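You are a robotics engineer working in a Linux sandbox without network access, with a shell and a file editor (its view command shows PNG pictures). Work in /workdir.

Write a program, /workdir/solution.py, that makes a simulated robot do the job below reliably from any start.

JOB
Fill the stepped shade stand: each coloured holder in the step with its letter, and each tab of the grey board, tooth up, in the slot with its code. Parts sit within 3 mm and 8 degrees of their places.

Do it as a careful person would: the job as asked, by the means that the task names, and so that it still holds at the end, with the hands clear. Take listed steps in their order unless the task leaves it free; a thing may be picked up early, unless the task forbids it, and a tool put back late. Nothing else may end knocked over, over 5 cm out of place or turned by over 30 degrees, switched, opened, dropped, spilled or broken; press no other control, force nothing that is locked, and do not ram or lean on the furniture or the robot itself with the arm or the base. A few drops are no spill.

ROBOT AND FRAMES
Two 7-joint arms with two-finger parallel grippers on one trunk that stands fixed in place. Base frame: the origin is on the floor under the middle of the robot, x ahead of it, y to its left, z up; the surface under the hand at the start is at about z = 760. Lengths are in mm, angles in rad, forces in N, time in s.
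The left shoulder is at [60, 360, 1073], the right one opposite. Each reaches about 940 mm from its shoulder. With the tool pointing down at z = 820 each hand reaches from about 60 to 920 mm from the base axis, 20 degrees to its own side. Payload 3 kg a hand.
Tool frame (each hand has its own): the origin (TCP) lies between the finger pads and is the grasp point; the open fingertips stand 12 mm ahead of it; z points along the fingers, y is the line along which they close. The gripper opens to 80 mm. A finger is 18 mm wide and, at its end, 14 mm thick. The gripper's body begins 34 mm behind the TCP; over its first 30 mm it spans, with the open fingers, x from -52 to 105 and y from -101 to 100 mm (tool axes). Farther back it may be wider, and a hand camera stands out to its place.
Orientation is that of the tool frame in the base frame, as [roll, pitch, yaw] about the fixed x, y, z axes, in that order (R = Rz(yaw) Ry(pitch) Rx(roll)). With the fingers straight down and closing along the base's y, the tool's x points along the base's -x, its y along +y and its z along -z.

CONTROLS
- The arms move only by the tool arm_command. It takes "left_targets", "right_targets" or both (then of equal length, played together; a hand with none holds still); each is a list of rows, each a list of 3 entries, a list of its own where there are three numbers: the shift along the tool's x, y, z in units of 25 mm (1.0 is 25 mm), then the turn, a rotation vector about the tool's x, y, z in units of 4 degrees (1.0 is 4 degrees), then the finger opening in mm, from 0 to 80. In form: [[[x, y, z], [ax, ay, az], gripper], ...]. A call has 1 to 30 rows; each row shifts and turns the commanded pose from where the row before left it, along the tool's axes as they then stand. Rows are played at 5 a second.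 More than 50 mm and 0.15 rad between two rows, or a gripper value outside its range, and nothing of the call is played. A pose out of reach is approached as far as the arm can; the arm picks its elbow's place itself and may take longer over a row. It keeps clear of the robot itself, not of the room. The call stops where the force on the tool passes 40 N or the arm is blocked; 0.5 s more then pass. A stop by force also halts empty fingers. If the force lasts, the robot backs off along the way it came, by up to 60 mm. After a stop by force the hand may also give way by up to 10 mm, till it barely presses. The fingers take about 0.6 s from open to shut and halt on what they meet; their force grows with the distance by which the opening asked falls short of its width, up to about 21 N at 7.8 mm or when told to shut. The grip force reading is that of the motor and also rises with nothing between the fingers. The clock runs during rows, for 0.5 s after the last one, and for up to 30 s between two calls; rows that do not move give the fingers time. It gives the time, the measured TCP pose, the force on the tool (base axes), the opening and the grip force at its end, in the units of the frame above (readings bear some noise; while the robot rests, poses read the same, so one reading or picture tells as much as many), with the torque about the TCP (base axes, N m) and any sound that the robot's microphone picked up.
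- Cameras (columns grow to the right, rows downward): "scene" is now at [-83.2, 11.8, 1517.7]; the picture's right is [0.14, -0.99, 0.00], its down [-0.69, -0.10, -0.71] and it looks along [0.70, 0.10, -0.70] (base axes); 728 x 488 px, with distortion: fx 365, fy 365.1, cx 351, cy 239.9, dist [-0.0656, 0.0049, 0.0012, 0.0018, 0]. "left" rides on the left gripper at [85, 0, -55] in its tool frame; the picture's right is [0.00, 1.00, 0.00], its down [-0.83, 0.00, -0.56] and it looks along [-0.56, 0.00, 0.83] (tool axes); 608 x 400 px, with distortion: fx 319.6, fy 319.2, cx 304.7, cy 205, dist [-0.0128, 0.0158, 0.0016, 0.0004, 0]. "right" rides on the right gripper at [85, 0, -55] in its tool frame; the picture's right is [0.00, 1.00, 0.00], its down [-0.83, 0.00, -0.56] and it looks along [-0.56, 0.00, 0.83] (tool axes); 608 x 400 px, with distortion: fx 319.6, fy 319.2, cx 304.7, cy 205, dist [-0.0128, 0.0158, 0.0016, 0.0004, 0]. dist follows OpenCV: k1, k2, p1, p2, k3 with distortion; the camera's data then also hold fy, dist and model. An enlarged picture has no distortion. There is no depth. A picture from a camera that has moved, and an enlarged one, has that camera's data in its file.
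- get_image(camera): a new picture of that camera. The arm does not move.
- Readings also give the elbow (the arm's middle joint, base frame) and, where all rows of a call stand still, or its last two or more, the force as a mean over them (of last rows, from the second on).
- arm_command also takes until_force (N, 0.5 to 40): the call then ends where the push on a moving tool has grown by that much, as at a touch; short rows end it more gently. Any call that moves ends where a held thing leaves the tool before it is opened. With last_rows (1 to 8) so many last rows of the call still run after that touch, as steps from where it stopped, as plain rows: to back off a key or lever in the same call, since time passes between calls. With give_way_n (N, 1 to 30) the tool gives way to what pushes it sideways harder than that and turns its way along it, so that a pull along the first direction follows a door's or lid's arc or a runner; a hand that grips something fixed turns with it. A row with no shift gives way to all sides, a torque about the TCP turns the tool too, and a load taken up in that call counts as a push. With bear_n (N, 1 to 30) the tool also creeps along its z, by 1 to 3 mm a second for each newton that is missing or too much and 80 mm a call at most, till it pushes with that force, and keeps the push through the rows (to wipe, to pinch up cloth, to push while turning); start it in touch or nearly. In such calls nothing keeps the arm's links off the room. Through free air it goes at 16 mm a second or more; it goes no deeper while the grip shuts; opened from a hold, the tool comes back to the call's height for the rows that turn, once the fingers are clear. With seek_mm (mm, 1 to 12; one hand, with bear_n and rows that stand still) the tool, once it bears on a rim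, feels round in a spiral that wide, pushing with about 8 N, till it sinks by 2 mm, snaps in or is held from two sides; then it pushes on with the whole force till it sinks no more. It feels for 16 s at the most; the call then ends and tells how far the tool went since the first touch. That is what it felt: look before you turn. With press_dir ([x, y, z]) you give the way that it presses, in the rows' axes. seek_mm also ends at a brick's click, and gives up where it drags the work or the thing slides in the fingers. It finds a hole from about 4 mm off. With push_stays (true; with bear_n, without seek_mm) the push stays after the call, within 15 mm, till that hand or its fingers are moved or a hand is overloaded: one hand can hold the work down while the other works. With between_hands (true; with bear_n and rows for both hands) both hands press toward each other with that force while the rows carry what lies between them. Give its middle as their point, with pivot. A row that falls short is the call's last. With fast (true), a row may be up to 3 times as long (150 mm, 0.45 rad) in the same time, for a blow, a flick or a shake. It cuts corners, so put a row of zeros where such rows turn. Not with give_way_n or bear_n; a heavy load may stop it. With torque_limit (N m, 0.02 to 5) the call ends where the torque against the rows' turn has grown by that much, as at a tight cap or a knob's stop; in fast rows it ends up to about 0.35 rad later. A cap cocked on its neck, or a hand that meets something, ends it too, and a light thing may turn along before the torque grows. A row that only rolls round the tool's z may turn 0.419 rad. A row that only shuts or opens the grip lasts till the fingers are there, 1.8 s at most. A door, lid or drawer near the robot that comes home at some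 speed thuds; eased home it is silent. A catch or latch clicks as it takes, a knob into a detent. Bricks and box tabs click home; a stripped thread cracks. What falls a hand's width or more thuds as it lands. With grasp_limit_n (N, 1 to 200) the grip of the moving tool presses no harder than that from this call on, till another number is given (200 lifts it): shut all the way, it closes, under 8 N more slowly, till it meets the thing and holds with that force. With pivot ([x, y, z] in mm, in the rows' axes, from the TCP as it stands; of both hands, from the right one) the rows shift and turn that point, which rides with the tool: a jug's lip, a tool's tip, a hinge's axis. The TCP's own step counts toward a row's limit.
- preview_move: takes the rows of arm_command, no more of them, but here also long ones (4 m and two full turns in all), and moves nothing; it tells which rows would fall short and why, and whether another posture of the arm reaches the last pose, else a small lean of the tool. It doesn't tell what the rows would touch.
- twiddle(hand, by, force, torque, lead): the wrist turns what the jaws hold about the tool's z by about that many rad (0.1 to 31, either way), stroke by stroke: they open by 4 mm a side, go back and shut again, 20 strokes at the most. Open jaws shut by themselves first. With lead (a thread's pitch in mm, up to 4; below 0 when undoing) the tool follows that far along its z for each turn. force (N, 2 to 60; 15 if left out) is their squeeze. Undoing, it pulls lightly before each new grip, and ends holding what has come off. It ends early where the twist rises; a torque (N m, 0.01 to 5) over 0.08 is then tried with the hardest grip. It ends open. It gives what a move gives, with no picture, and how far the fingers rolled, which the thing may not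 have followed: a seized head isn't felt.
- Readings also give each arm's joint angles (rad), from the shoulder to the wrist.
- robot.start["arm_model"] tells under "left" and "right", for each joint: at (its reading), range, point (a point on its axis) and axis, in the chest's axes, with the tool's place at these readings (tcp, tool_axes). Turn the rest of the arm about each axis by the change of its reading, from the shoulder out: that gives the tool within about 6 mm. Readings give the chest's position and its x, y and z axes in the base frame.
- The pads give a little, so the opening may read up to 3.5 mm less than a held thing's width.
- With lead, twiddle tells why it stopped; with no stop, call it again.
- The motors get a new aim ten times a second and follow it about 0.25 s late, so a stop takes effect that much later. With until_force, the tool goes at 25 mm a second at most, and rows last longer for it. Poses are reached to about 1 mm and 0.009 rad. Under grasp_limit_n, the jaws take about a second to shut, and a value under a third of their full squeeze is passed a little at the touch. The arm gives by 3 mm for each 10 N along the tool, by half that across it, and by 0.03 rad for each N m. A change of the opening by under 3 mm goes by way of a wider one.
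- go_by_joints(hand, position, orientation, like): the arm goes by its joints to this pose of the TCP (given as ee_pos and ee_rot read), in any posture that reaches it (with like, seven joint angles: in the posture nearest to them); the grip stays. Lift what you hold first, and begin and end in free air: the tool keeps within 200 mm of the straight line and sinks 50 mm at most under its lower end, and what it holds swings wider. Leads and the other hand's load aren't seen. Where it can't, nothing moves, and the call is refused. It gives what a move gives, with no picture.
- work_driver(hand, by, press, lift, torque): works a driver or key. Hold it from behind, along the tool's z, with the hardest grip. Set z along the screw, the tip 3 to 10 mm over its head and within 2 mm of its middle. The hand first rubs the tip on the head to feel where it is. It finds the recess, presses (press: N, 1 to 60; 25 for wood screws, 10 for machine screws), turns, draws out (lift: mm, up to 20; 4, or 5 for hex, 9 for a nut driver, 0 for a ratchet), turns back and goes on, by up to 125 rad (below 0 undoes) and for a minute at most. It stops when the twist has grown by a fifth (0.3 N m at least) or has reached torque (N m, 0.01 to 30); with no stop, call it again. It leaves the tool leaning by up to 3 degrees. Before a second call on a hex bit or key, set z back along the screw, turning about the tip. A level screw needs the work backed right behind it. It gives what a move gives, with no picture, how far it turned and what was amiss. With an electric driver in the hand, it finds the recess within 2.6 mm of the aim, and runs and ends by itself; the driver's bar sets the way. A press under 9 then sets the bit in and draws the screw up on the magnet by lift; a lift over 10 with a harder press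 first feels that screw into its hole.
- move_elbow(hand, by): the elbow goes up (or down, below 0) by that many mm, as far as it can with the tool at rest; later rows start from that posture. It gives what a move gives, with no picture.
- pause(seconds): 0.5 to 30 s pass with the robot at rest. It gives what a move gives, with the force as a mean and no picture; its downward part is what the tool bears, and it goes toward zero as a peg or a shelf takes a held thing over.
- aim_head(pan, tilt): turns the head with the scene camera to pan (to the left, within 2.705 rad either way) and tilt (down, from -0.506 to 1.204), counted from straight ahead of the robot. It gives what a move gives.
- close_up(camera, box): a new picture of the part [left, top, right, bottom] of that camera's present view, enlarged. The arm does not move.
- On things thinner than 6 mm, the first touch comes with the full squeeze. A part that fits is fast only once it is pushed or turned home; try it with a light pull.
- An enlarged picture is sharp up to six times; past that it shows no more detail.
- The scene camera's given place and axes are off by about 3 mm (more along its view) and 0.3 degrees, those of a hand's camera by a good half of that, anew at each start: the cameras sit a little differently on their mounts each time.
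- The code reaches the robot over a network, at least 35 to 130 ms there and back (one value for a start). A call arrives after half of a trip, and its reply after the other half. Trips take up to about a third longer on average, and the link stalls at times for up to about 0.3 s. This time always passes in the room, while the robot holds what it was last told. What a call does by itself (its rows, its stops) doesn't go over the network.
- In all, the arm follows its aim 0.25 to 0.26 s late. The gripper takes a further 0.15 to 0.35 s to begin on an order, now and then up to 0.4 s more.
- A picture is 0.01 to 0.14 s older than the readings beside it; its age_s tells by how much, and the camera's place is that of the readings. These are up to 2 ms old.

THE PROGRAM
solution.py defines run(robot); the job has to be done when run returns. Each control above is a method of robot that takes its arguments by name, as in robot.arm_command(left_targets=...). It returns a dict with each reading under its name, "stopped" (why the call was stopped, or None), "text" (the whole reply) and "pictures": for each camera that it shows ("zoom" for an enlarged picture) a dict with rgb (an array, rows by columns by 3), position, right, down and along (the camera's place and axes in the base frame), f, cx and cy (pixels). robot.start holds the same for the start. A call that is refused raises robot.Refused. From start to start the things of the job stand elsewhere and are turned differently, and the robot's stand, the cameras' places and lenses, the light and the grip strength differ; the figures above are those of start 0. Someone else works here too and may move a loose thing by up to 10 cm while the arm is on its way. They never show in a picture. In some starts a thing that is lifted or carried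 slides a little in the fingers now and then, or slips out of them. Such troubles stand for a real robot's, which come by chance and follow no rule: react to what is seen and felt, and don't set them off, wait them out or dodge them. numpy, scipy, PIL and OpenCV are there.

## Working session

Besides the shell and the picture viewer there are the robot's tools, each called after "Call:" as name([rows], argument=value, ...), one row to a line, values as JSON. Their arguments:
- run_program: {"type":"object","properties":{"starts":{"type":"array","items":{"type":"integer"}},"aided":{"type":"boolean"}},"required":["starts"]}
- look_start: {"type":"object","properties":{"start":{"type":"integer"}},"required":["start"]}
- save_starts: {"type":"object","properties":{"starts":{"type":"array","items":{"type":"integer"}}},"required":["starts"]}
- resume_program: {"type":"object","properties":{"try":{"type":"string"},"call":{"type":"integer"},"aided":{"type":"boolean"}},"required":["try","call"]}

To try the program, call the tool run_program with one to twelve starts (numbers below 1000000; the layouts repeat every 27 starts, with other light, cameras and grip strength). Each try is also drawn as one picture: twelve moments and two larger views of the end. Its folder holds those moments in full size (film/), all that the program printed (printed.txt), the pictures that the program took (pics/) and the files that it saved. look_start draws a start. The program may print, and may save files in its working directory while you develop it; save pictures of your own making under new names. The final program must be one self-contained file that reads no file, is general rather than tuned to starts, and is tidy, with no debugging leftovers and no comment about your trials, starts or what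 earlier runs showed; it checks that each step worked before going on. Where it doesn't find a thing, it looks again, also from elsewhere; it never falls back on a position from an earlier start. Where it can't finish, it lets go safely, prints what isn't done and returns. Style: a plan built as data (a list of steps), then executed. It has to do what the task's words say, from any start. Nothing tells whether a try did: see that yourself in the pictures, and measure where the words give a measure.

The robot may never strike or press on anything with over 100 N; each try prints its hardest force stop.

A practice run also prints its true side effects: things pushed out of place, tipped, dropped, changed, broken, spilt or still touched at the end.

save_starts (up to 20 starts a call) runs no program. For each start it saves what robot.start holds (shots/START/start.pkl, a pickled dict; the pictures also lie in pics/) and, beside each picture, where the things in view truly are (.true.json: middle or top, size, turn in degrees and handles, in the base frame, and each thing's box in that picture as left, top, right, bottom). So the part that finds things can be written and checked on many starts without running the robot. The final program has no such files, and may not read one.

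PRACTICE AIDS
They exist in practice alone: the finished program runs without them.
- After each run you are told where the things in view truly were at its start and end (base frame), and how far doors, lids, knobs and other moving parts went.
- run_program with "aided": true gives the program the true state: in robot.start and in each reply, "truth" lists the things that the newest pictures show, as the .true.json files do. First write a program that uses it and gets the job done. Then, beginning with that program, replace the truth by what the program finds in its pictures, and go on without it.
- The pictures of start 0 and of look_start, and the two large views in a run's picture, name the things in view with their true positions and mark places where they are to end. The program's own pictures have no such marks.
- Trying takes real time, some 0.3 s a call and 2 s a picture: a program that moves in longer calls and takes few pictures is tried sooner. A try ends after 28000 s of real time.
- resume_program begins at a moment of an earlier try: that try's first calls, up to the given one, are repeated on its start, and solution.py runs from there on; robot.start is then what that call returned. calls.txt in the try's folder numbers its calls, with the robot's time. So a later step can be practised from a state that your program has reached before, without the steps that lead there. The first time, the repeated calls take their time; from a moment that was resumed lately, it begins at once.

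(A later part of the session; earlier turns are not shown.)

```bash
cd /workdir && cat src/2_vision.py
```

```text
# ---------------------------------------------------------------------------- pictures

class Lens:
    """A camera's plain picture data, its true seat as seen from its given one, and its white."""

    def __init__(self, picture):
        self.size = np.array(picture["rgb"].shape[1::-1])
        self.focal, self.middle = picture["f"], np.array([picture["cx"], picture["cy"]])
        self.seat, self.white = np.eye(4), np.ones(3)

    def box_around(self, camera, points):
        """The part of the camera's view that holds the points, in its own proportions."""
        if points is None:
            return [0, 0, *self.size.tolist()]
        local = place(inv(camera), points)
        pixels = local[:, :2] / np.maximum(local[:, 2:], 10) * self.focal + self.middle
        low, high = np.clip(pixels.min(0), 0, self.size), np.clip(pixels.max(0), 0, self.size)
        half = self.size / 2 * np.clip(((high - low + 8) / self.size).max(), 1 / 6, 1)
        middle = np.clip((low + high) / 2, half, self.size - half)
        return [int(value) for value in np.r_[middle - half, middle + half]]


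def camera_frame(picture):
    return frame_of(picture["position"], [picture[k] for k in ("right", "down", "along")])


def blocked(points, eye, solids):
    """Which points are hidden from the eye by any of the (frame, boxes) solids."""
    hidden = np.zeros(len(points), bool)
    for frame, boxes in solids:
        local = place(inv(frame), points)
        rays = place(inv(frame), eye) - local + 1e-9
        rays /= norm(rays, axis=1, keepdims=True)
        a = (boxes[:, None, 0] + 0.3 - local) / rays
        b = (boxes[:, None, 1] - 0.3 - local) / rays
        hidden |= (np.maximum(a, b).min(2) > np.maximum(np.minimum(a, b).max(2), 0.5)).any(0)
    return hidden


class View:
    """An enlarged (so undistorted) picture, with the solids that may hide things in it."""

    def __init__(self, picture, lens, given, solids=()):
        self.rgb = picture["rgb"].astype(np.float32)
        self.tone = cv2.GaussianBlur(16 * np.sqrt(self.rgb + 12), (0, 0), 0.7)
        self.given, self.lens, self.solids = given, lens, list(solids)
        self.focal, self.middle = picture["f"], np.array([picture["cx"], picture["cy"]])

    @property
    def frame(self):
        return self.given @ self.lens.seat

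    @property
    def eye(self):
        return self.frame[:3, 3]

    def project(self, points):
        local = place(inv(self.frame), points)
        return local[..., :2] / np.maximum(local[..., 2:], 1) * self.focal + self.middle

    def pixels_per_mm(self, point):
        return self.focal / norm(point - self.eye)

    def inside(self, pixels, margin=4):
        size = np.array(self.rgb.shape[1::-1])
        return ((pixels > margin) & (pixels < size - 1 - margin)).all(-1)

    def shows(self, points, solids=()):
        seen = self.inside(self.project(points))
        seen[seen] = ~blocked(points[seen], self.eye, self.solids + list(solids))
        return seen

    def covered(self):
        """Which pixels are taken up by the solids, or nearly so."""
        mask = np.zeros(self.rgb.shape[:2], np.uint8)
        for frame, boxes in self.solids:
            for box in boxes:
                corners = self.project(place(frame, corners_of(box)))
                cv2.fillConvexPoly(mask, cv2.convexHull(np.int32(corners)), 1)
        return cv2.dilate(mask, np.ones((25, 25))) > 0

    def read(self, points, image=None):
        """The image values at a two-dimensional array of points."""
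        return sample(self.rgb if image is None else image, self.project(points))

    def edge_points(self, shape, frame):
        """The shape's visible edge points, their pixels and the edges' directions there."""
        points = place(frame, shape.points)
        pixels = self.project(points)
        along = self.project(points + shape.tangents @ frame[:3, :3].T) - pixels
        length = norm(along, axis=1)
        seen = self.shows(points, [(frame, shape.boxes)])
        seen &= length > 0.25 * self.pixels_per_mm(frame[:3, 3])
        return points[seen], pixels[seen], along[seen] / length[seen, None]


def sample(image, pixels):
    pixels = pixels.astype(np.float32)
    return cv2.remap(image, pixels[..., 0], pixels[..., 1], cv2.INTER_LINEAR,
                     borderMode=cv2.BORDER_REPLICATE)


def across(along):
    return np.c_[-along[:, 1], along[:, 0]]


# ---------------------------------------------------------------------------- fitting shapes

Fit = namedtuple("Fit", "frame support")
EDGE_CONTRAST = 4.0
AIMING_ERROR = 0.0015


def nearest_edges(view, pixels, along, reach):
    """How far across each edge point the picture shows an edge (NaN where it shows none)."""
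    steps = np.arange(-reach - 1, reach + 1.01, 0.5)
    lines = pixels[:, None] + steps[None, :, None] * across(along)[:, None]
    profile = np.mean([sample(view.tone, lines + k * along[:, None]) for k in range(-2, 3)], 0)
    slope, steps = norm(profile[:, 2:] - profile[:, :-2], axis=2), steps[2:-2]
    before, here, after = slope[:, :-2], slope[:, 1:-1], slope[:, 2:]
    peaks = (here >= after) & (here > before) & (here > EDGE_CONTRAST)
    merit = peaks * np.sqrt(here) * np.exp(-(steps / reach) ** 2)
    best = np.arange(len(pixels)), merit.argmax(1)
    bend = np.minimum((before - 2 * here + after)[best], -1e-6)
    return np.where(peaks[best], steps[best[1]] + 0.25 * (before - after)[best] / bend, np.nan)


def fit_shape(shape, frame, views, doubt, reaches=(2.0, 1.2, 0.8)):
    """Moves the shape onto the edges in the views; support is the share of edges then found.

    doubt says how far it may move: mm along and degrees about its own axes. reaches are the
    search distances of the rounds, in mm.
    """
    doubt = np.r_[doubt[:3], np.radians(doubt[3:])]
    moved = np.zeros(6)
    for reach in np.repeat(reaches, 2):
        normal, pull = np.diag(doubt ** -2.0), -moved / doubt ** 2
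        hits = []
        for view in views:
            points, pixels, along = view.edge_points(shape, frame)
            if len(points) < 4:
                continue
            scale = view.pixels_per_mm(place(frame, shape.centre))
            window = max(2.0, reach * scale)
            miss = nearest_edges(view, pixels, along, window)
            hits.append(abs(miss) < max(1.0, 0.45 * scale))
            found = ~np.isnan(miss)
            points, miss, normals = points[found], miss[found], across(along[found])
            local = place(inv(view.frame), points)
            in_camera = np.c_[normals, -(normals * local[:, :2]).sum(1) / local[:, 2]]
            in_part = (in_camera * view.focal / local[:, 2:]) @ view.frame[:3, :3].T @ frame[:3, :3]
            rows = np.c_[in_part, np.cross(place(inv(frame), points) - shape.centre, in_part)]
            weight = 1 / (1 + (3 * miss / window) ** 2) ** 2 / max(1.0, len(points) / 60)
            normal += rows.T @ (rows * weight[:, None])
            pull += rows.T @ (miss * weight)
        if not hits:
            return Fit(frame, 0.0)
        step = np.linalg.solve(normal, pull)
        moved += step
        frame = frame @ about(shape.centre, motion_of(step))
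    return Fit(frame, np.concatenate(hits).mean())


def search_shape(shape, frame, view, motions, doubt, blur=0.8, tries=4):
    """Tries the frame moved by each of the motions, and fits the shape from the best few."""
    points, _, along = view.edge_points(shape, frame)
    if len(points) < 4:
        return Fit(frame, 0.0)
    every = max(1, len(points) // 200)
    pixels, (x, y) = view.project(place_all(motions, points[::every])), along[::every].T
    sigma = max(0.8, round(2 * blur * view.pixels_per_mm(place(frame, shape.centre))) / 2)
    xx, xy, yy = np.moveaxis(sample(edge_field(view, sigma), pixels), -1, 0)
    merit = (((xx - yy) * (y * y - x * x) - 4 * xy * x * y) * view.inside(pixels)).sum(1)
    fits = []
    for _ in range(tries):
        best = merit.argmax()
        fits.append(fit_shape(shape, motions[best] @ frame, [view], doubt, blur * np.array((2.2, 1.4, 0.9))))
        merit[norm(pixels - pixels[best], axis=2).mean(1) < 2 * sigma] = -np.inf
    return max(fits, key=lambda fit: fit.support)


@functools.lru_cache(maxsize=4)
def edge_field(view, sigma):
    """The blurred directions of a picture's edges, with weak and strong ones counting alike."""
    dx, dy = (cv2.Sobel(view.tone, cv2.CV_32F, *order) / 8 for order in ((1, 0), (0, 1)))
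    field = np.dstack([(dx * dx).sum(2), (dx * dy).sum(2), (dy * dy).sum(2)])
    field /= (field[..., 0] + field[..., 2] + (1.5 * EDGE_CONTRAST) ** 2)[..., None]
    return cv2.GaussianBlur(field, (0, 0), sigma)


def desk_motions(centre, slides, yaws=(0,), lifts=(0,)):
    """All combinations of shifts along the desk, turns about the centre, and lifts."""
    turns = [about(centre, turn("z", yaw)) for yaw in yaws]
    shifts = [shift(*xyz) for xyz in itertools.product(slides, slides, lifts)]
    return (np.array(shifts)[:, None] @ np.array(turns)[None]).reshape(-1, 4, 4)


# ---------------------------------------------------------------------------- colour and print

HUES = {"A": 5.0, "B": 52.0, "C": 208.0}


def colourfulness(rgb, white, letter):
    """How much each pixel looks like the colour that goes with a letter, from 0 to 1."""
    hue, saturation, value = np.moveaxis(
        cv2.cvtColor((rgb / white * white.mean()).astype(np.float32), cv2.COLOR_RGB2HSV), -1, 0)
    off = abs((hue - HUES[letter] + 180) % 360 - 180)
    width, palest, deepest = {"A": (13, 0.3, 0.8), "B": (14, 0.1, 1.1), "C": (18, 0.14, 0.7)}[letter]
    return (np.clip((width - off) / 5, 0, 1) * np.clip((saturation - palest) / 0.1, 0, 1)
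            * np.clip((deepest - saturation) / 0.1 + 0.5, 0, 1) * np.clip(value / 15 - 1.5, 0, 1))


def colour_letter_costs(colour, white):
    """How far a colour's hue lies from that of each letter, in degrees."""
    hue = cv2.cvtColor(np.float32([[colour / white]]), cv2.COLOR_RGB2HSV)[0, 0, 0]
    return np.array([abs((hue - HUES[letter] + 180) % 360 - 180) for letter in LETTERS])


def likeness(a, b):
    a, b = a - a.mean(), b - b.mean()
    return float((a * b).sum() / (norm(a) * norm(b) + 1e-6))


def facing(view, frame, face):
    """The cosine of the angle at which the camera sees a face."""
    ray = view.eye - place(frame, face.middle)
    return frame[:3, :3] @ np.cross(face.right, face.up) @ ray / norm(ray)


def print_match(letter, frame, view):
    """How well the holder's print, and its blank faces, agree with the view; 1 is best."""
    total = weights = 0.0
    for face, ink in HOLDER_FACES[letter]:
        weight = facing(view, frame, face)
        points = place(frame, face_points(face))
        seen = view.shows(points[::2, ::2].reshape(-1, 3)) if weight > 0.25 else np.zeros(1)
        if seen.mean() < 0.2:
            continue
        blur = PRINT_SCALE * max(0.4, 0.8 / view.pixels_per_mm(frame[:3, 3]))
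        shade, ink = (
            (cv2.GaussianBlur(image, (0, 0), blur) - cv2.GaussianBlur(image, (0, 0), 20))[::2, ::2]
            .ravel()[seen] for image in (np.log(view.read(points).mean(2) + 8), ink))
        match = likeness(-shade, ink) if ink.any() else 0.7 - min(1.2, shade.std() / 0.12)
        total += match * weight * seen.sum()
        weights += weight * seen.sum()
    return total / weights if weights else 0.0


def code_matches(frame, view, white):
    """How well a tab's print and colour band agree with each of the codes."""
    side = 1 if facing(view, frame, tab_face(1, TAB_CODE_Z, 15)) > 0 else -1
    wide = tab_face(side, TAB_CODE_Z, 17)._replace(height=13)
    dark = -view.read(place(frame, face_points(wide))).mean(2)
    band = tab_face(side, np.mean(TAB_BAND), 4)._replace(height=6)
    colour = np.median(view.read(place(frame, face_points(band))).reshape(-1, 3), 0)
    hue_cost = dict(zip(LETTERS, np.minimum(colour_letter_costs(colour, white) / 100, 0.3)))
    return np.array([
        cv2.matchTemplate(dark, cv2.GaussianBlur(TAB_INK[code], (0, 0), 1.2),
                          cv2.TM_CCOEFF_NORMED).max() - hue_cost[code[0]] for code in CODES])


# ---------------------------------------------------------------------------- searching the desk

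class Chart:
    """A grid over the desk, onto which pictures are laid flat."""

    def __init__(self, middle, half_x, half_y, step):
        self.step = step
        self.xy = np.stack(np.meshgrid(middle[0] + spread(half_x, step),
                                       middle[1] + spread(half_y, step), indexing="ij"), -1)

    def at(self, z):
        return np.dstack([self.xy, np.full(self.xy.shape[:2], z)])

    def cells(self, points):
        return np.rint((points[..., :2] - self.xy[0, 0]) / self.step).astype(np.int32)

    def value(self, image, points, outside):
        """The image's values under the points."""
        i, j = np.moveaxis(self.cells(points), -1, 0)
        within = (i >= 0) & (j >= 0) & (i < image.shape[0]) & (j < image.shape[1])
        return np.where(within, image[i * within, j * within], outside)

    def oblong(self, yaw, half, size, offset=0.0):
        """A turned rectangle, drawn on a small square of the grid."""
        x, y = np.meshgrid(*[spread(size, self.step)] * 2, indexing="ij")
        c, s = np.cos(np.radians(yaw)), np.sin(np.radians(yaw))
        return np.float32((abs(c * x + s * y - offset) <= half[0]) & (abs(c * y - s * x) <= half[1]))

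    def peaks(self, merits, yaws, count, apart):
        """The best (merit, x, y, yaw) of one merit image per yaw, no two close together."""
        best, which = np.max(merits, 0), np.argmax(merits, 0)
        found = []
        for _ in range(count):
            cell = np.unravel_index(best.argmax(), best.shape)
            found.append((best[cell], *self.xy[cell], yaws[which[cell]]))
            best[norm(self.xy - self.xy[cell], axis=2) < apart] = -np.inf
        return found


def mean_under(image, mask):
    return cv2.filter2D(image, -1, mask / mask.sum())


def guess_board(view):
    """Likely frames of the board: a grey oblong on the dark desk, with a white one on it."""
    chart = Chart((700, 0), 420, 640, 5.0)
    light = view.read(chart.at(DESK_Z + 14), cv2.GaussianBlur(np.log(view.rgb.min(2) + 25), (0, 0), 1))
    yaws = spread(45, 3)
    merits = []
    for yaw in yaws:
        window = chart.oblong(yaw, np.add(BOARD_HALF, 28), 270)
        pattern = chart.oblong(yaw, BOARD_HALF, 270) + chart.oblong(yaw, (62, 68), 270, STEPS[1][0])
        pattern = (pattern - pattern.sum() / window.sum()) * window
        variance = mean_under(light ** 2, window) - mean_under(light, window) ** 2
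        merits.append(cv2.filter2D(light, -1, pattern / norm(pattern))
                      / np.sqrt(window.sum() * (np.maximum(variance, 0) + 0.05)))
    return [shift(x, y, DESK_Z + BOARD_THICKNESS) @ turn("z", yaw)
            for _, x, y, yaw in chart.peaks(merits, yaws, 3, 80)]


def fit_board(guess, view):
    """The board near a guess, as far as one view from afar can tell."""
    motions = desk_motions(guess[:3, 3], spread(24, 3), spread(20, 2))
    return search_shape(BOARD_WITH_STAND, guess, view, motions, (10, 10, 0.1, 0.01, 0.01, 3), blur=1.6)


def refit_board(board, view):
    """The board as one close view shows it, starting from a frame that is nearly right."""
    motions = desk_motions(board[:3, 3], spread(18, 1.5), lifts=spread(4, 2))
    return search_shape(BOARD_WITH_STAND, board, view, motions, (4, 4, 4, 0.5, 0.5, 1))


def calibrate(board, views):
    """The board frame on which the views agree; their cameras' seats are corrected to it."""
    lenses = list({id(view.lens): view.lens for view in views}.values())
    doubt = np.array([20, 20, 0.7, 0.001, 0.001, 0.05] + [1.5, 1.5, 2, 0.003, 0.003, 0.003] * len(lenses))
    sightings = []
    for view in views:
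        fit = refit_board(board, view)
        if fit.support > 0.6:
            points, pixels, _ = view.edge_points(BOARD_WITH_STAND, fit.frame)
            sightings.append((view, place(inv(fit.frame), points[::8]), pixels[::8]))
    if any(sum(view.lens is lens for view, _, _ in sightings) < 3 for lens in lenses):
        raise Trouble("the hand cameras did not see the stand well enough")

    def misses(values):
        """The values and the views' errors, each in units of what is to be expected."""
        motions = [motion_of(six) for six in (values * doubt).reshape(-1, 6)]
        for lens, seat in zip(lenses, motions[1:]):
            lens.seat = seat
        return np.concatenate([values] + [
            (view.project(place(board @ motions[0], points)) - pixels).ravel()
            / (AIMING_ERROR * view.focal * np.sqrt(len(points) / 4)) for view, points, pixels in sightings])

    values = least_squares(misses, np.zeros(len(doubt)), loss="soft_l1").x
    if norm(misses(values)) > 12:
        raise Trouble("the views of the stand do not agree")
    note("calibrated", len(sightings), norm(misses(values)), values * doubt)
    return board @ motion_of((values * doubt)[:6])


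def board_white(view, board):
    """The colour that the grey board has in a view."""
    spots = np.array([[(x, y, 0) for y in spread(190, 10)] for x in (-85, -65, -45, -25, 90)])
    points = place(board, spots)
    seen = view.shows(points.reshape(-1, 3), [(board, BOARD_WITH_STAND.boxes)])
    return np.median(view.read(points).reshape(-1, 3)[seen], 0) if seen.sum() > 10 else None


def step_letters(view, board, white):
    """The letter of each step, from the front one back, or None if they are not all clear."""
    costs = []
    for x, z in STEPS:
        rims = [[(x + dx, y + dy, z) for dx in spread(6, 1) for dy in (-5, 5)]
                for y in (-LETTER_PATCH_Y, LETTER_PATCH_Y)]
        colours = view.read(place(board, rims)).reshape(-1, 3) / white
        vivid = colours[np.argsort(np.ptp(colours, axis=1))[-16:]]
        costs.append(colour_letter_costs(vivid.mean(0) * white, white))
    rows, columns = linear_sum_assignment(costs)
    return [LETTERS[k] for k in columns] if np.array(costs)[rows, columns].max() < 25 else None


def guess_holder(letter, views, chart):
    """Likely places (merit, x, y, yaw) of a holder: bars of its colour and size."""
    points = chart.at(DESK_Z + 18)
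    colour, seen = np.zeros((2, *points.shape[:2]), np.float32)
    for view in views:
        image = cv2.morphologyEx(colourfulness(view.rgb, view.lens.white, letter), cv2.MORPH_CLOSE, np.ones((3, 3)))
        weight = view.inside(view.project(points)) * view.read(points, np.float32(~view.covered()))
        colour += weight * view.read(points, image)
        seen += weight
    colour /= np.maximum(seen, 1)
    yaws = np.arange(0, 180, 6)
    merits = [mean_under(colour, chart.oblong(yaw, (12, 48), 90))
              - 1.5 * mean_under(colour, chart.oblong(yaw, (38, 78), 90) - chart.oblong(yaw, (25, 63), 90))
              for yaw in yaws]
    return [peak for peak in chart.peaks(merits, yaws, 3, 60) if peak[0] > 0.2]


# How a holder can lie: its roll about its long axis, and the height of its middle.
HOLDER_RESTS = [(0, 12.0), (90, 12.0), (-90, 12.0), (180, 12.0), (59, 13.4), (-59, 13.4)]
HOLDER_DOUBT = (5, 5, 5, 8, 6, 6)


def refit_holder(letter, frame, view, reach=6.0):
    """The holder near a frame; the support counts its edges and its print alike."""
    motions = desk_motions(place(frame, HOLDER.centre), spread(reach, 1.5), spread(reach, 3), (-4, 0, 4))
    fit = search_shape(HOLDER, frame, view, motions, HOLDER_DOUBT, blur=1.0, tries=2)
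    return Fit(fit.frame, (fit.support + print_match(letter, fit.frame, view)) / 2)


def fit_holder(letter, guesses, view):
    """The holder near one of the guesses (x, y, ground, yaw), whichever way it lies there."""
    fits = []
    for (roll, height), (x, y, ground, yaw), flip in itertools.product(HOLDER_RESTS, guesses, (0, 180)):
        frame = shift(x, y, ground + height) @ turn("z", yaw + flip) @ turn("y", roll)
        fits.append(refit_holder(letter, frame @ shift(*-HOLDER.centre), view, reach=12))
        if fits[-1].support > 0.8:
            break
    fits.sort(key=lambda fit: -fit.support)
    note("rests", [round(float(f.support), 2) for f in fits[:6]], len(fits))
    for fit in fits[:3]:
        for pitch in (0, -7, 7):
            fits.append(refit_holder(letter, fit.frame @ about(HOLDER.centre, turn("x", pitch)), view, reach=4.5))
    return max(fits, key=lambda fit: fit.support)


def refit_level(shape, frame, view, reach):
    """The shape near a frame, given that it can only have slid and turned on the level."""
    unmoved = fit_shape(shape, frame, [view], (0.7, 0.7, 0.1, 0.02, 0.02, 0.03), reaches=(1.5, 1.0, 0.72))
    motions = desk_motions(place(frame, shape.centre), spread(reach, 1.5), spread(reach / 2, 1.5))
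    moved = search_shape(shape, frame, view, motions, (2, 2, 0.1, 0.02, 0.02, 1), tries=2)
    return moved if moved.support > unmoved.support + 0.04 else unmoved


# ---------------------------------------------------------------------------- mapping the clutter

TALLEST = 250.0
LEVELS = np.arange(24, TALLEST, 9.0)


class Witness:
    """What one view tells about points over the desk; ground is a grid of points on the desk."""

    def __init__(self, view, ground, board):
        self.view = view
        rgb = cv2.GaussianBlur(view.rgb, (0, 0), 0.9)
        desk = np.percentile(view.read(ground, rgb)[view.inside(view.project(ground))], 35, axis=0)
        red, green, blue = np.moveaxis(np.log((rgb + 12) / (desk + 12)), -1, 0)
        tone = np.float32(np.dstack([(red + green + blue) / 1.8, (red - green) / 0.2, (blue - green) / 0.2]))
        self.low, self.high = cv2.erode(tone, np.ones((5, 5))), cv2.dilate(tone, np.ones((5, 5)))
        on_board = np.zeros(rgb.shape[:2], np.uint8)
        rim = view.project(place(board, skin(block(*np.add(BOARD_HALF, 5), 0, 0), 10)))
        if view.inside(rim, -50).any():
            cv2.fillConvexPoly(on_board, cv2.convexHull(np.int32(rim[view.inside(rim, -50)])), 1)
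        relative = (rgb + 6) / (desk + 6)
        bare = (relative.max(2) < 1.3 * relative.min(2)) & ((relative.max(2) < 1.9) | (on_board > 0))
        self.bare = cv2.erode(np.float32(bare), np.ones((3, 3)))
        self.clear = np.float32(~view.covered())

    def tell(self, points):
        """Whether it sees each point, whether against bare desk or board, and in what range of tones."""
        pixels = self.view.project(points)
        seen = self.view.inside(pixels) & (sample(self.clear, pixels) > 0.5)
        return (seen, seen & (sample(self.bare, pixels) > 0.5),
                np.where(seen[..., None], sample(self.low, pixels), -99),
                np.where(seen[..., None], sample(self.high, pixels), 99))

    def ground_behind(self, points):
        eye = self.view.eye
        return eye + (points - eye) * (eye[2] - DESK_Z) / (eye[2] - points[..., 2:])

    def hide(self, points, radius):
        for pixel, distance in zip(self.view.project(points), norm(points - self.view.eye, axis=1)):
            cv2.circle(self.clear, np.int32(pixel).tolist(), int(radius * self.view.focal / distance), 0, -1)


def hear(witnesses, points):
    """Who sees each point, who sees it against bare ground, and whether all agree on its colour."""
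    seen, bare, low, high = map(np.array, zip(*[witness.tell(points) for witness in witnesses]))
    return seen, bare, (low.max(0) - high.min(0)).max(-1) < 1


def clutter_heights(chart, views, board):
    """How high things stand over the desk at each place of the chart.

    Space is empty where a view sees bare or flat ground through it. What is left counts as a
    thing if it hides ground that other views show to be bare, and it reaches as high as the
    views agree on its colour.
    """
    ground = chart.at(DESK_Z)
    witnesses = [Witness(view, ground, board) for view in views]
    seen, bare, agreed = hear(witnesses, ground)
    hidden = [ndimage.binary_opening(image, np.ones((3, 3))) for image in seen & ~bare & bare.any(0)]
    flat = [agreed & (seen.sum(0) >= 3) & (ndimage.distance_transform_edt(~image) * chart.step > 40)
            for image in hidden]
    supported, standing = np.ones(agreed.shape, bool), np.zeros(agreed.shape, bool)
    layers = []
    for height in LEVELS:
        points = chart.at(DESK_Z + height)
        seen, bare, _ = hear(witnesses, points)
        behind = [witness.ground_behind(points) for witness in witnesses]
        over_flat, hiding = (seen & [chart.value(image, spots, False) for image, spots in zip(images, behind)]
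                             for images in (flat, hidden))
        supported = ndimage.binary_dilation(supported) & ~(bare | over_flat).any(0)
        standing = ndimage.binary_opening((standing | (hiding.sum(0) >= 2)) & supported, np.ones((2, 2)))
        layers.append(standing)
    heights = np.zeros(agreed.shape, np.float32)
    for height, solid in zip(LEVELS[::-1], layers[::-1]):
        points = chart.at(DESK_Z + height)
        if solid.any():
            solid[solid.copy()] = hear(witnesses, points[solid][None])[2][0]
        solid = ndimage.binary_opening(solid | (heights > 0), np.ones((2, 2)))
        heights[solid & (heights == 0)] = height + 9
        for witness in witnesses:
            witness.hide(points[solid], 0.75 * chart.step)
    return heights
```

```bash
cd /workdir && cat src/4_planning.py src/5_parts_handling.py
```

```text
# ---------------------------------------------------------------------------- planning moves

# Left of the board, from here back and from this height up, the arms keep out for the bench lamp.
ROOF_X, ROOF_Y, ROOF_Z = -25.0, 325.0, 1150.0
SAMPLES_PER_ROW = 4


class Terrain:
    """How high everything on the desk reaches, and the room that this leaves for an arm."""

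    def __init__(self, chart, ground, board, solids):
        self.chart, self.board = chart, board
        tops = np.zeros_like(ground)
        boxes = [place(frame, corners_of(box)) for frame, boxes in solids for box in boxes]
        for corners in sorted(boxes, key=lambda corners: corners[:, 2].max()):
            footprint = cv2.convexHull(chart.cells(corners)[:, ::-1].copy())
            cv2.fillConvexPoly(tops, footprint, corners[:, 2].max())
        self.heights = {0: np.maximum(ground, tops)}

    def room(self, points, margin):
        """For each set of points, its least height over all that lies within the margin of it."""
        if margin not in self.heights:
            disc = cv2.getStructuringElement(cv2.MORPH_ELLIPSE, (2 * margin + 1,) * 2)
            self.heights[margin] = cv2.dilate(self.heights[0], disc)
        return (points[..., 2] - self.chart.value(self.heights[margin], points, DESK_Z)).min(-1)

    def under_roof(self, underside):
        x, y, _ = np.moveaxis(place(inv(self.board), underside), -1, 0)
        return ~((x > ROOF_X) & (y > ROOF_Y) & (underside[..., 2] + 60 > ROOF_Z)).any(-1)

    def strain(self, model, tools, openings, spare=0):
        """How unwelcome each tool frame is; infinite if out of reach or touching something."""
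        strain = np.full(len(tools), np.inf)
        chosen = np.flatnonzero(tools[:, 2, 2] < 0.1)
        if len(chosen):
            postures, reached = model.solve(tools[chosen])
            chosen, postures = chosen[reached], postures[reached]
        if len(chosen):
            underside = model.underside(postures)
            fingers = np.array([place(tools[k], both_fingers(FINGER_SKIN, openings[k])) for k in chosen])
            bulk = np.hstack([place_all(tools[chosen], HAND_SKIN), underside])
            free = (self.room(fingers, 1 + spare) > 0.4 + spare) & (self.room(bulk, 4 + spare) > 2 + spare)
            close = 2.0 * (self.room(bulk, 12 + spare) < 7 + spare) + (self.room(fingers, 4 + spare) < 0.4)
            slack = np.minimum(postures - model.limits[:, 0], model.limits[:, 1] - postures)
            stretched = np.maximum(0, 1 - slack / 0.3).sum(1)
            strain[chosen] = np.where(free & self.under_roof(underside), close + 2 * stretched, np.inf)
        return strain

    def route(self, model, keys, carried):
        """Frames that lead through the keys and over all that is in the way, and a cost for them.

        carried are the points of the fingers and their load, in the tool's frame.
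        """
        postures = sweep(model, keys)
        tools, underside = model.tools(postures), model.underside(postures)
        points = np.hstack([place_all(tools, np.vstack([HAND_SKIN, carried])), underside])
        lacking = ndimage.maximum_filter1d(12 - self.room(points, 10), 2 * SAMPLES_PER_ROW + 1)
        lifts = arch_over(np.maximum(lacking[::SAMPLES_PER_ROW], 0))
        frames = [raised(tool, lift) for tool, lift in zip(tools[::SAMPLES_PER_ROW], lifts)]
        postures, reached = model.solve(np.array(frames))
        unfit = ~(reached & self.under_roof(model.underside(postures)))
        pauses = [2 if lift > 15 else 1 for lift in lifts[[0, -1]]]
        frames = frames[:1] * pauses[0] + frames[1:-1] + frames[-1:] * pauses[1]
        return frames[int(lifts[0] == 0):] + [keys[-1]], lifts.max() + 300 * unfit.mean() + 200 * unfit.any()

    def viewpoint(self, model, target, offset, yaw):
        """The cost and the tool frame of a look at the target, from about target + offset."""
        slides = spread(0.6, 0.15)
        strays = np.array([(x, y, 0) for x in slides for y in slides])
        eyes = target + offset + strays * norm(offset)
        rays = target + (eyes - target)[:, None] * np.linspace(0.15, 1, 60)[:, None]
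        eye_costs = 9 * norm(strays, axis=1) + 6 * (self.room(rays, 0) < 0)
        rolls = np.array([turn("z", roll) @ inv(CAMERA_MOUNT) for roll in range(0, 360, 15)])
        tools = (np.array([aimed(eye, target) for eye in eyes])[:, None] @ rolls).reshape(-1, 4, 4)
        twist = abs((heading(tools[:, :2, 1].T) - 90 - yaw + 180) % 360 - 180)
        costs = np.repeat(eye_costs, len(rolls)) + 2 * np.arccos(-tools[:, 2, 2]) ** 2 + twist / 90
        for batch in np.array_split(costs.argsort(), len(costs) // 100):
            total = costs[batch] + self.strain(model, tools[batch], np.full(len(batch), 80), spare=14)
            if total.min() < np.inf:
                return total.min(), tools[batch[total.argmin()]]
        return np.inf, None


def aimed(eye, target):
    """A camera frame at the eye that looks at the target."""
    along = (target - eye) / norm(target - eye)
    right = np.cross(along, (1, 0, 0.5))
    right /= norm(right)
    return frame_of(eye, [right, np.cross(along, right), along])


def sweep(model, keys):
    """Postures that lead by the joints, at an even pace, through the key frames."""
    postures = model.solve(np.array(keys))[0]

    def between(shares):
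        return np.transpose([np.interp(shares, range(len(keys)), joint) for joint in postures.T])

    shares = np.linspace(0, len(keys) - 1, 37)
    tools = model.tools(between(shares))
    rows = np.cumsum([0] + [max(distance / (0.85 * PACE), angle / 7, 1e-6)
                            for distance, angle in map(gap, tools, tools[1:])])
    samples = np.linspace(0, rows[-1], SAMPLES_PER_ROW * (int(rows[-1]) + 1) + 1)
    return between(np.interp(samples, rows, shares))


def arch_over(values):
    """The lowest curve without dips that lies over the values."""
    arch = values.copy()
    for i, j in itertools.combinations(range(len(values)), 2):
        arch[i:j + 1] = np.maximum(arch[i:j + 1], np.linspace(values[i], values[j], j + 1 - i))
    return arch


def cheapest_chain(leg_costs):
    """The nodes on the cheapest way from the first node to the last, or None if there is none."""
    totals, before = dijkstra(np.where(np.isinf(leg_costs), 0, leg_costs), indices=0, return_predecessors=True)
    chain = [len(leg_costs) - 1]
    while np.isfinite(totals[-1]) and chain[0] != 0:
        chain.insert(0, before[chain[0]])
    return chain if chain[0] == 0 else None


# ---------------------------------------------------------------------------- how the parts are handled

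class Thing:
    """frame is where the thing was last seen, or None while that is unknown."""

    def __init__(self, name, shape):
        self.name, self.shape, self.frame = name, shape, None

    def __str__(self):
        return self.name

    def middle(self, frame=None):
        return place(self.frame if frame is None else frame, self.shape.centre)

    def offset_from(self, frame):
        return norm(self.middle() - self.middle(frame)), gap(self.frame, frame)[1]

    def surroundings(self, frame=None):
        corners = self.shape.centre + 1.25 * (self.shape.corners - self.shape.centre)
        return place(self.frame if frame is None else frame, corners)


class Part(Thing):
    """A thing that is carried. sighting is the last close view of it where it lies."""

    def __init__(self, name, shape, code):
        super().__init__(f"{name} {code}", shape)
        self.code, self.sighting = code, None

    def levelled(self):
        """The frame that the part rolls into when level fingers close on it."""
        along, first, second = np.roll(self.frame[2, :3], -self.long_axis)
        roll = np.degrees(np.arctan2(first, second)) if abs(along) < 0.7 else 0.0
        return self.frame @ about(self.shape.centre, turn("xyz"[self.long_axis], 45 - (roll + 45) % 90))


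# A way to hold a part: the tool's frame in the part's, the part's width there, the finger
# openings for taking and for leaving it, and how much it is disliked.
Grip = namedtuple("Grip", "frame width taking leaving cost")

# A place for a part: the thing that carries it, its frame on that, and how deep it goes in.
Berth = namedtuple("Berth", "carrier local depth")


def holder_grips():
    for roll, flip, offset, lean, depth in itertools.product(
            (0, 90, 180, 270), (-90, 90), (0, -20, 20, -37, 37), spread(45, 15), (6, 8, 15)):
        if depth == 15 or roll == 0:
            rise = 12 * np.cos(np.radians(lean)) + 9 * abs(np.sin(np.radians(lean))) - depth
            frame = (shift(*HOLDER.centre) @ turn("y", roll) @ shift(0, offset, 12 + rise)
                     @ turn("x", lean) @ turn("z", flip) @ DOWN)
            yield Grip(frame, 24.0, 38.0, 31.0, abs(offset) / 30 + abs(lean) / 15 + 2 * (depth < 8))


def tab_grips():
    """Grips on the flat of the handle and, less liked, across its edges."""
    for flip, lean in itertools.product((0, 180), spread(30, 7.5)):
        for height in (37.5, 39.5):
            frame = shift(z=height - abs(lean) / 12) @ turn("x", lean) @ turn("z", flip - 90) @ DOWN
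            yield Grip(frame, 3.0, 26.0, 17.0, abs(lean) / 12 + (height - 37.5) / 2)
        frame = shift(z=46) @ turn("y", lean) @ turn("z", flip) @ DOWN
        yield Grip(frame, 9.6, 17.0, 16.0, 2.5 + abs(lean) / 12)


class Holder(Part):
    long_axis, grips = 1, list(holder_grips())
    drop, tolerance = 2.5, (2.0, 3.0)
    viewing_offsets = [(-60, 0, 165)]
    least_support = 0.6

    def __init__(self, letter):
        super().__init__("holder", HOLDER, letter)

    def refit(self, frame, view, reach=6.0):
        return refit_holder(self.code, frame, view, reach)

    def refit_held(self, frame, view):
        return fit_shape(HOLDER, frame, [view], (1, 3, 3, 4, 2, 0.5), reaches=(3.0, 2.0, 1.2, 0.8))


class Tab(Part):
    long_axis, grips = 2, list(tab_grips())
    drop, tolerance = 2.5, (3.0, 7.0)
    viewing_offsets = [(-110, 0, 125), (110, 0, 125)]
    least_support = 0.6

    def __init__(self, code):
        super().__init__("tab", TAB, code)

    def refit(self, frame, view, reach=3.0):
        motions = desk_motions(self.middle(frame), spread(reach, 1))
        return search_shape(TAB, frame, view, motions, (0.7, 0.7, 1, 2, 2, 2), blur=0.6, tries=2)

    def refit_held(self, frame, view):
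        return fit_shape(TAB, frame, [view], (0.7, 0.7, 0.4, 1, 1, 0.5), reaches=(1.2, 0.8))
```

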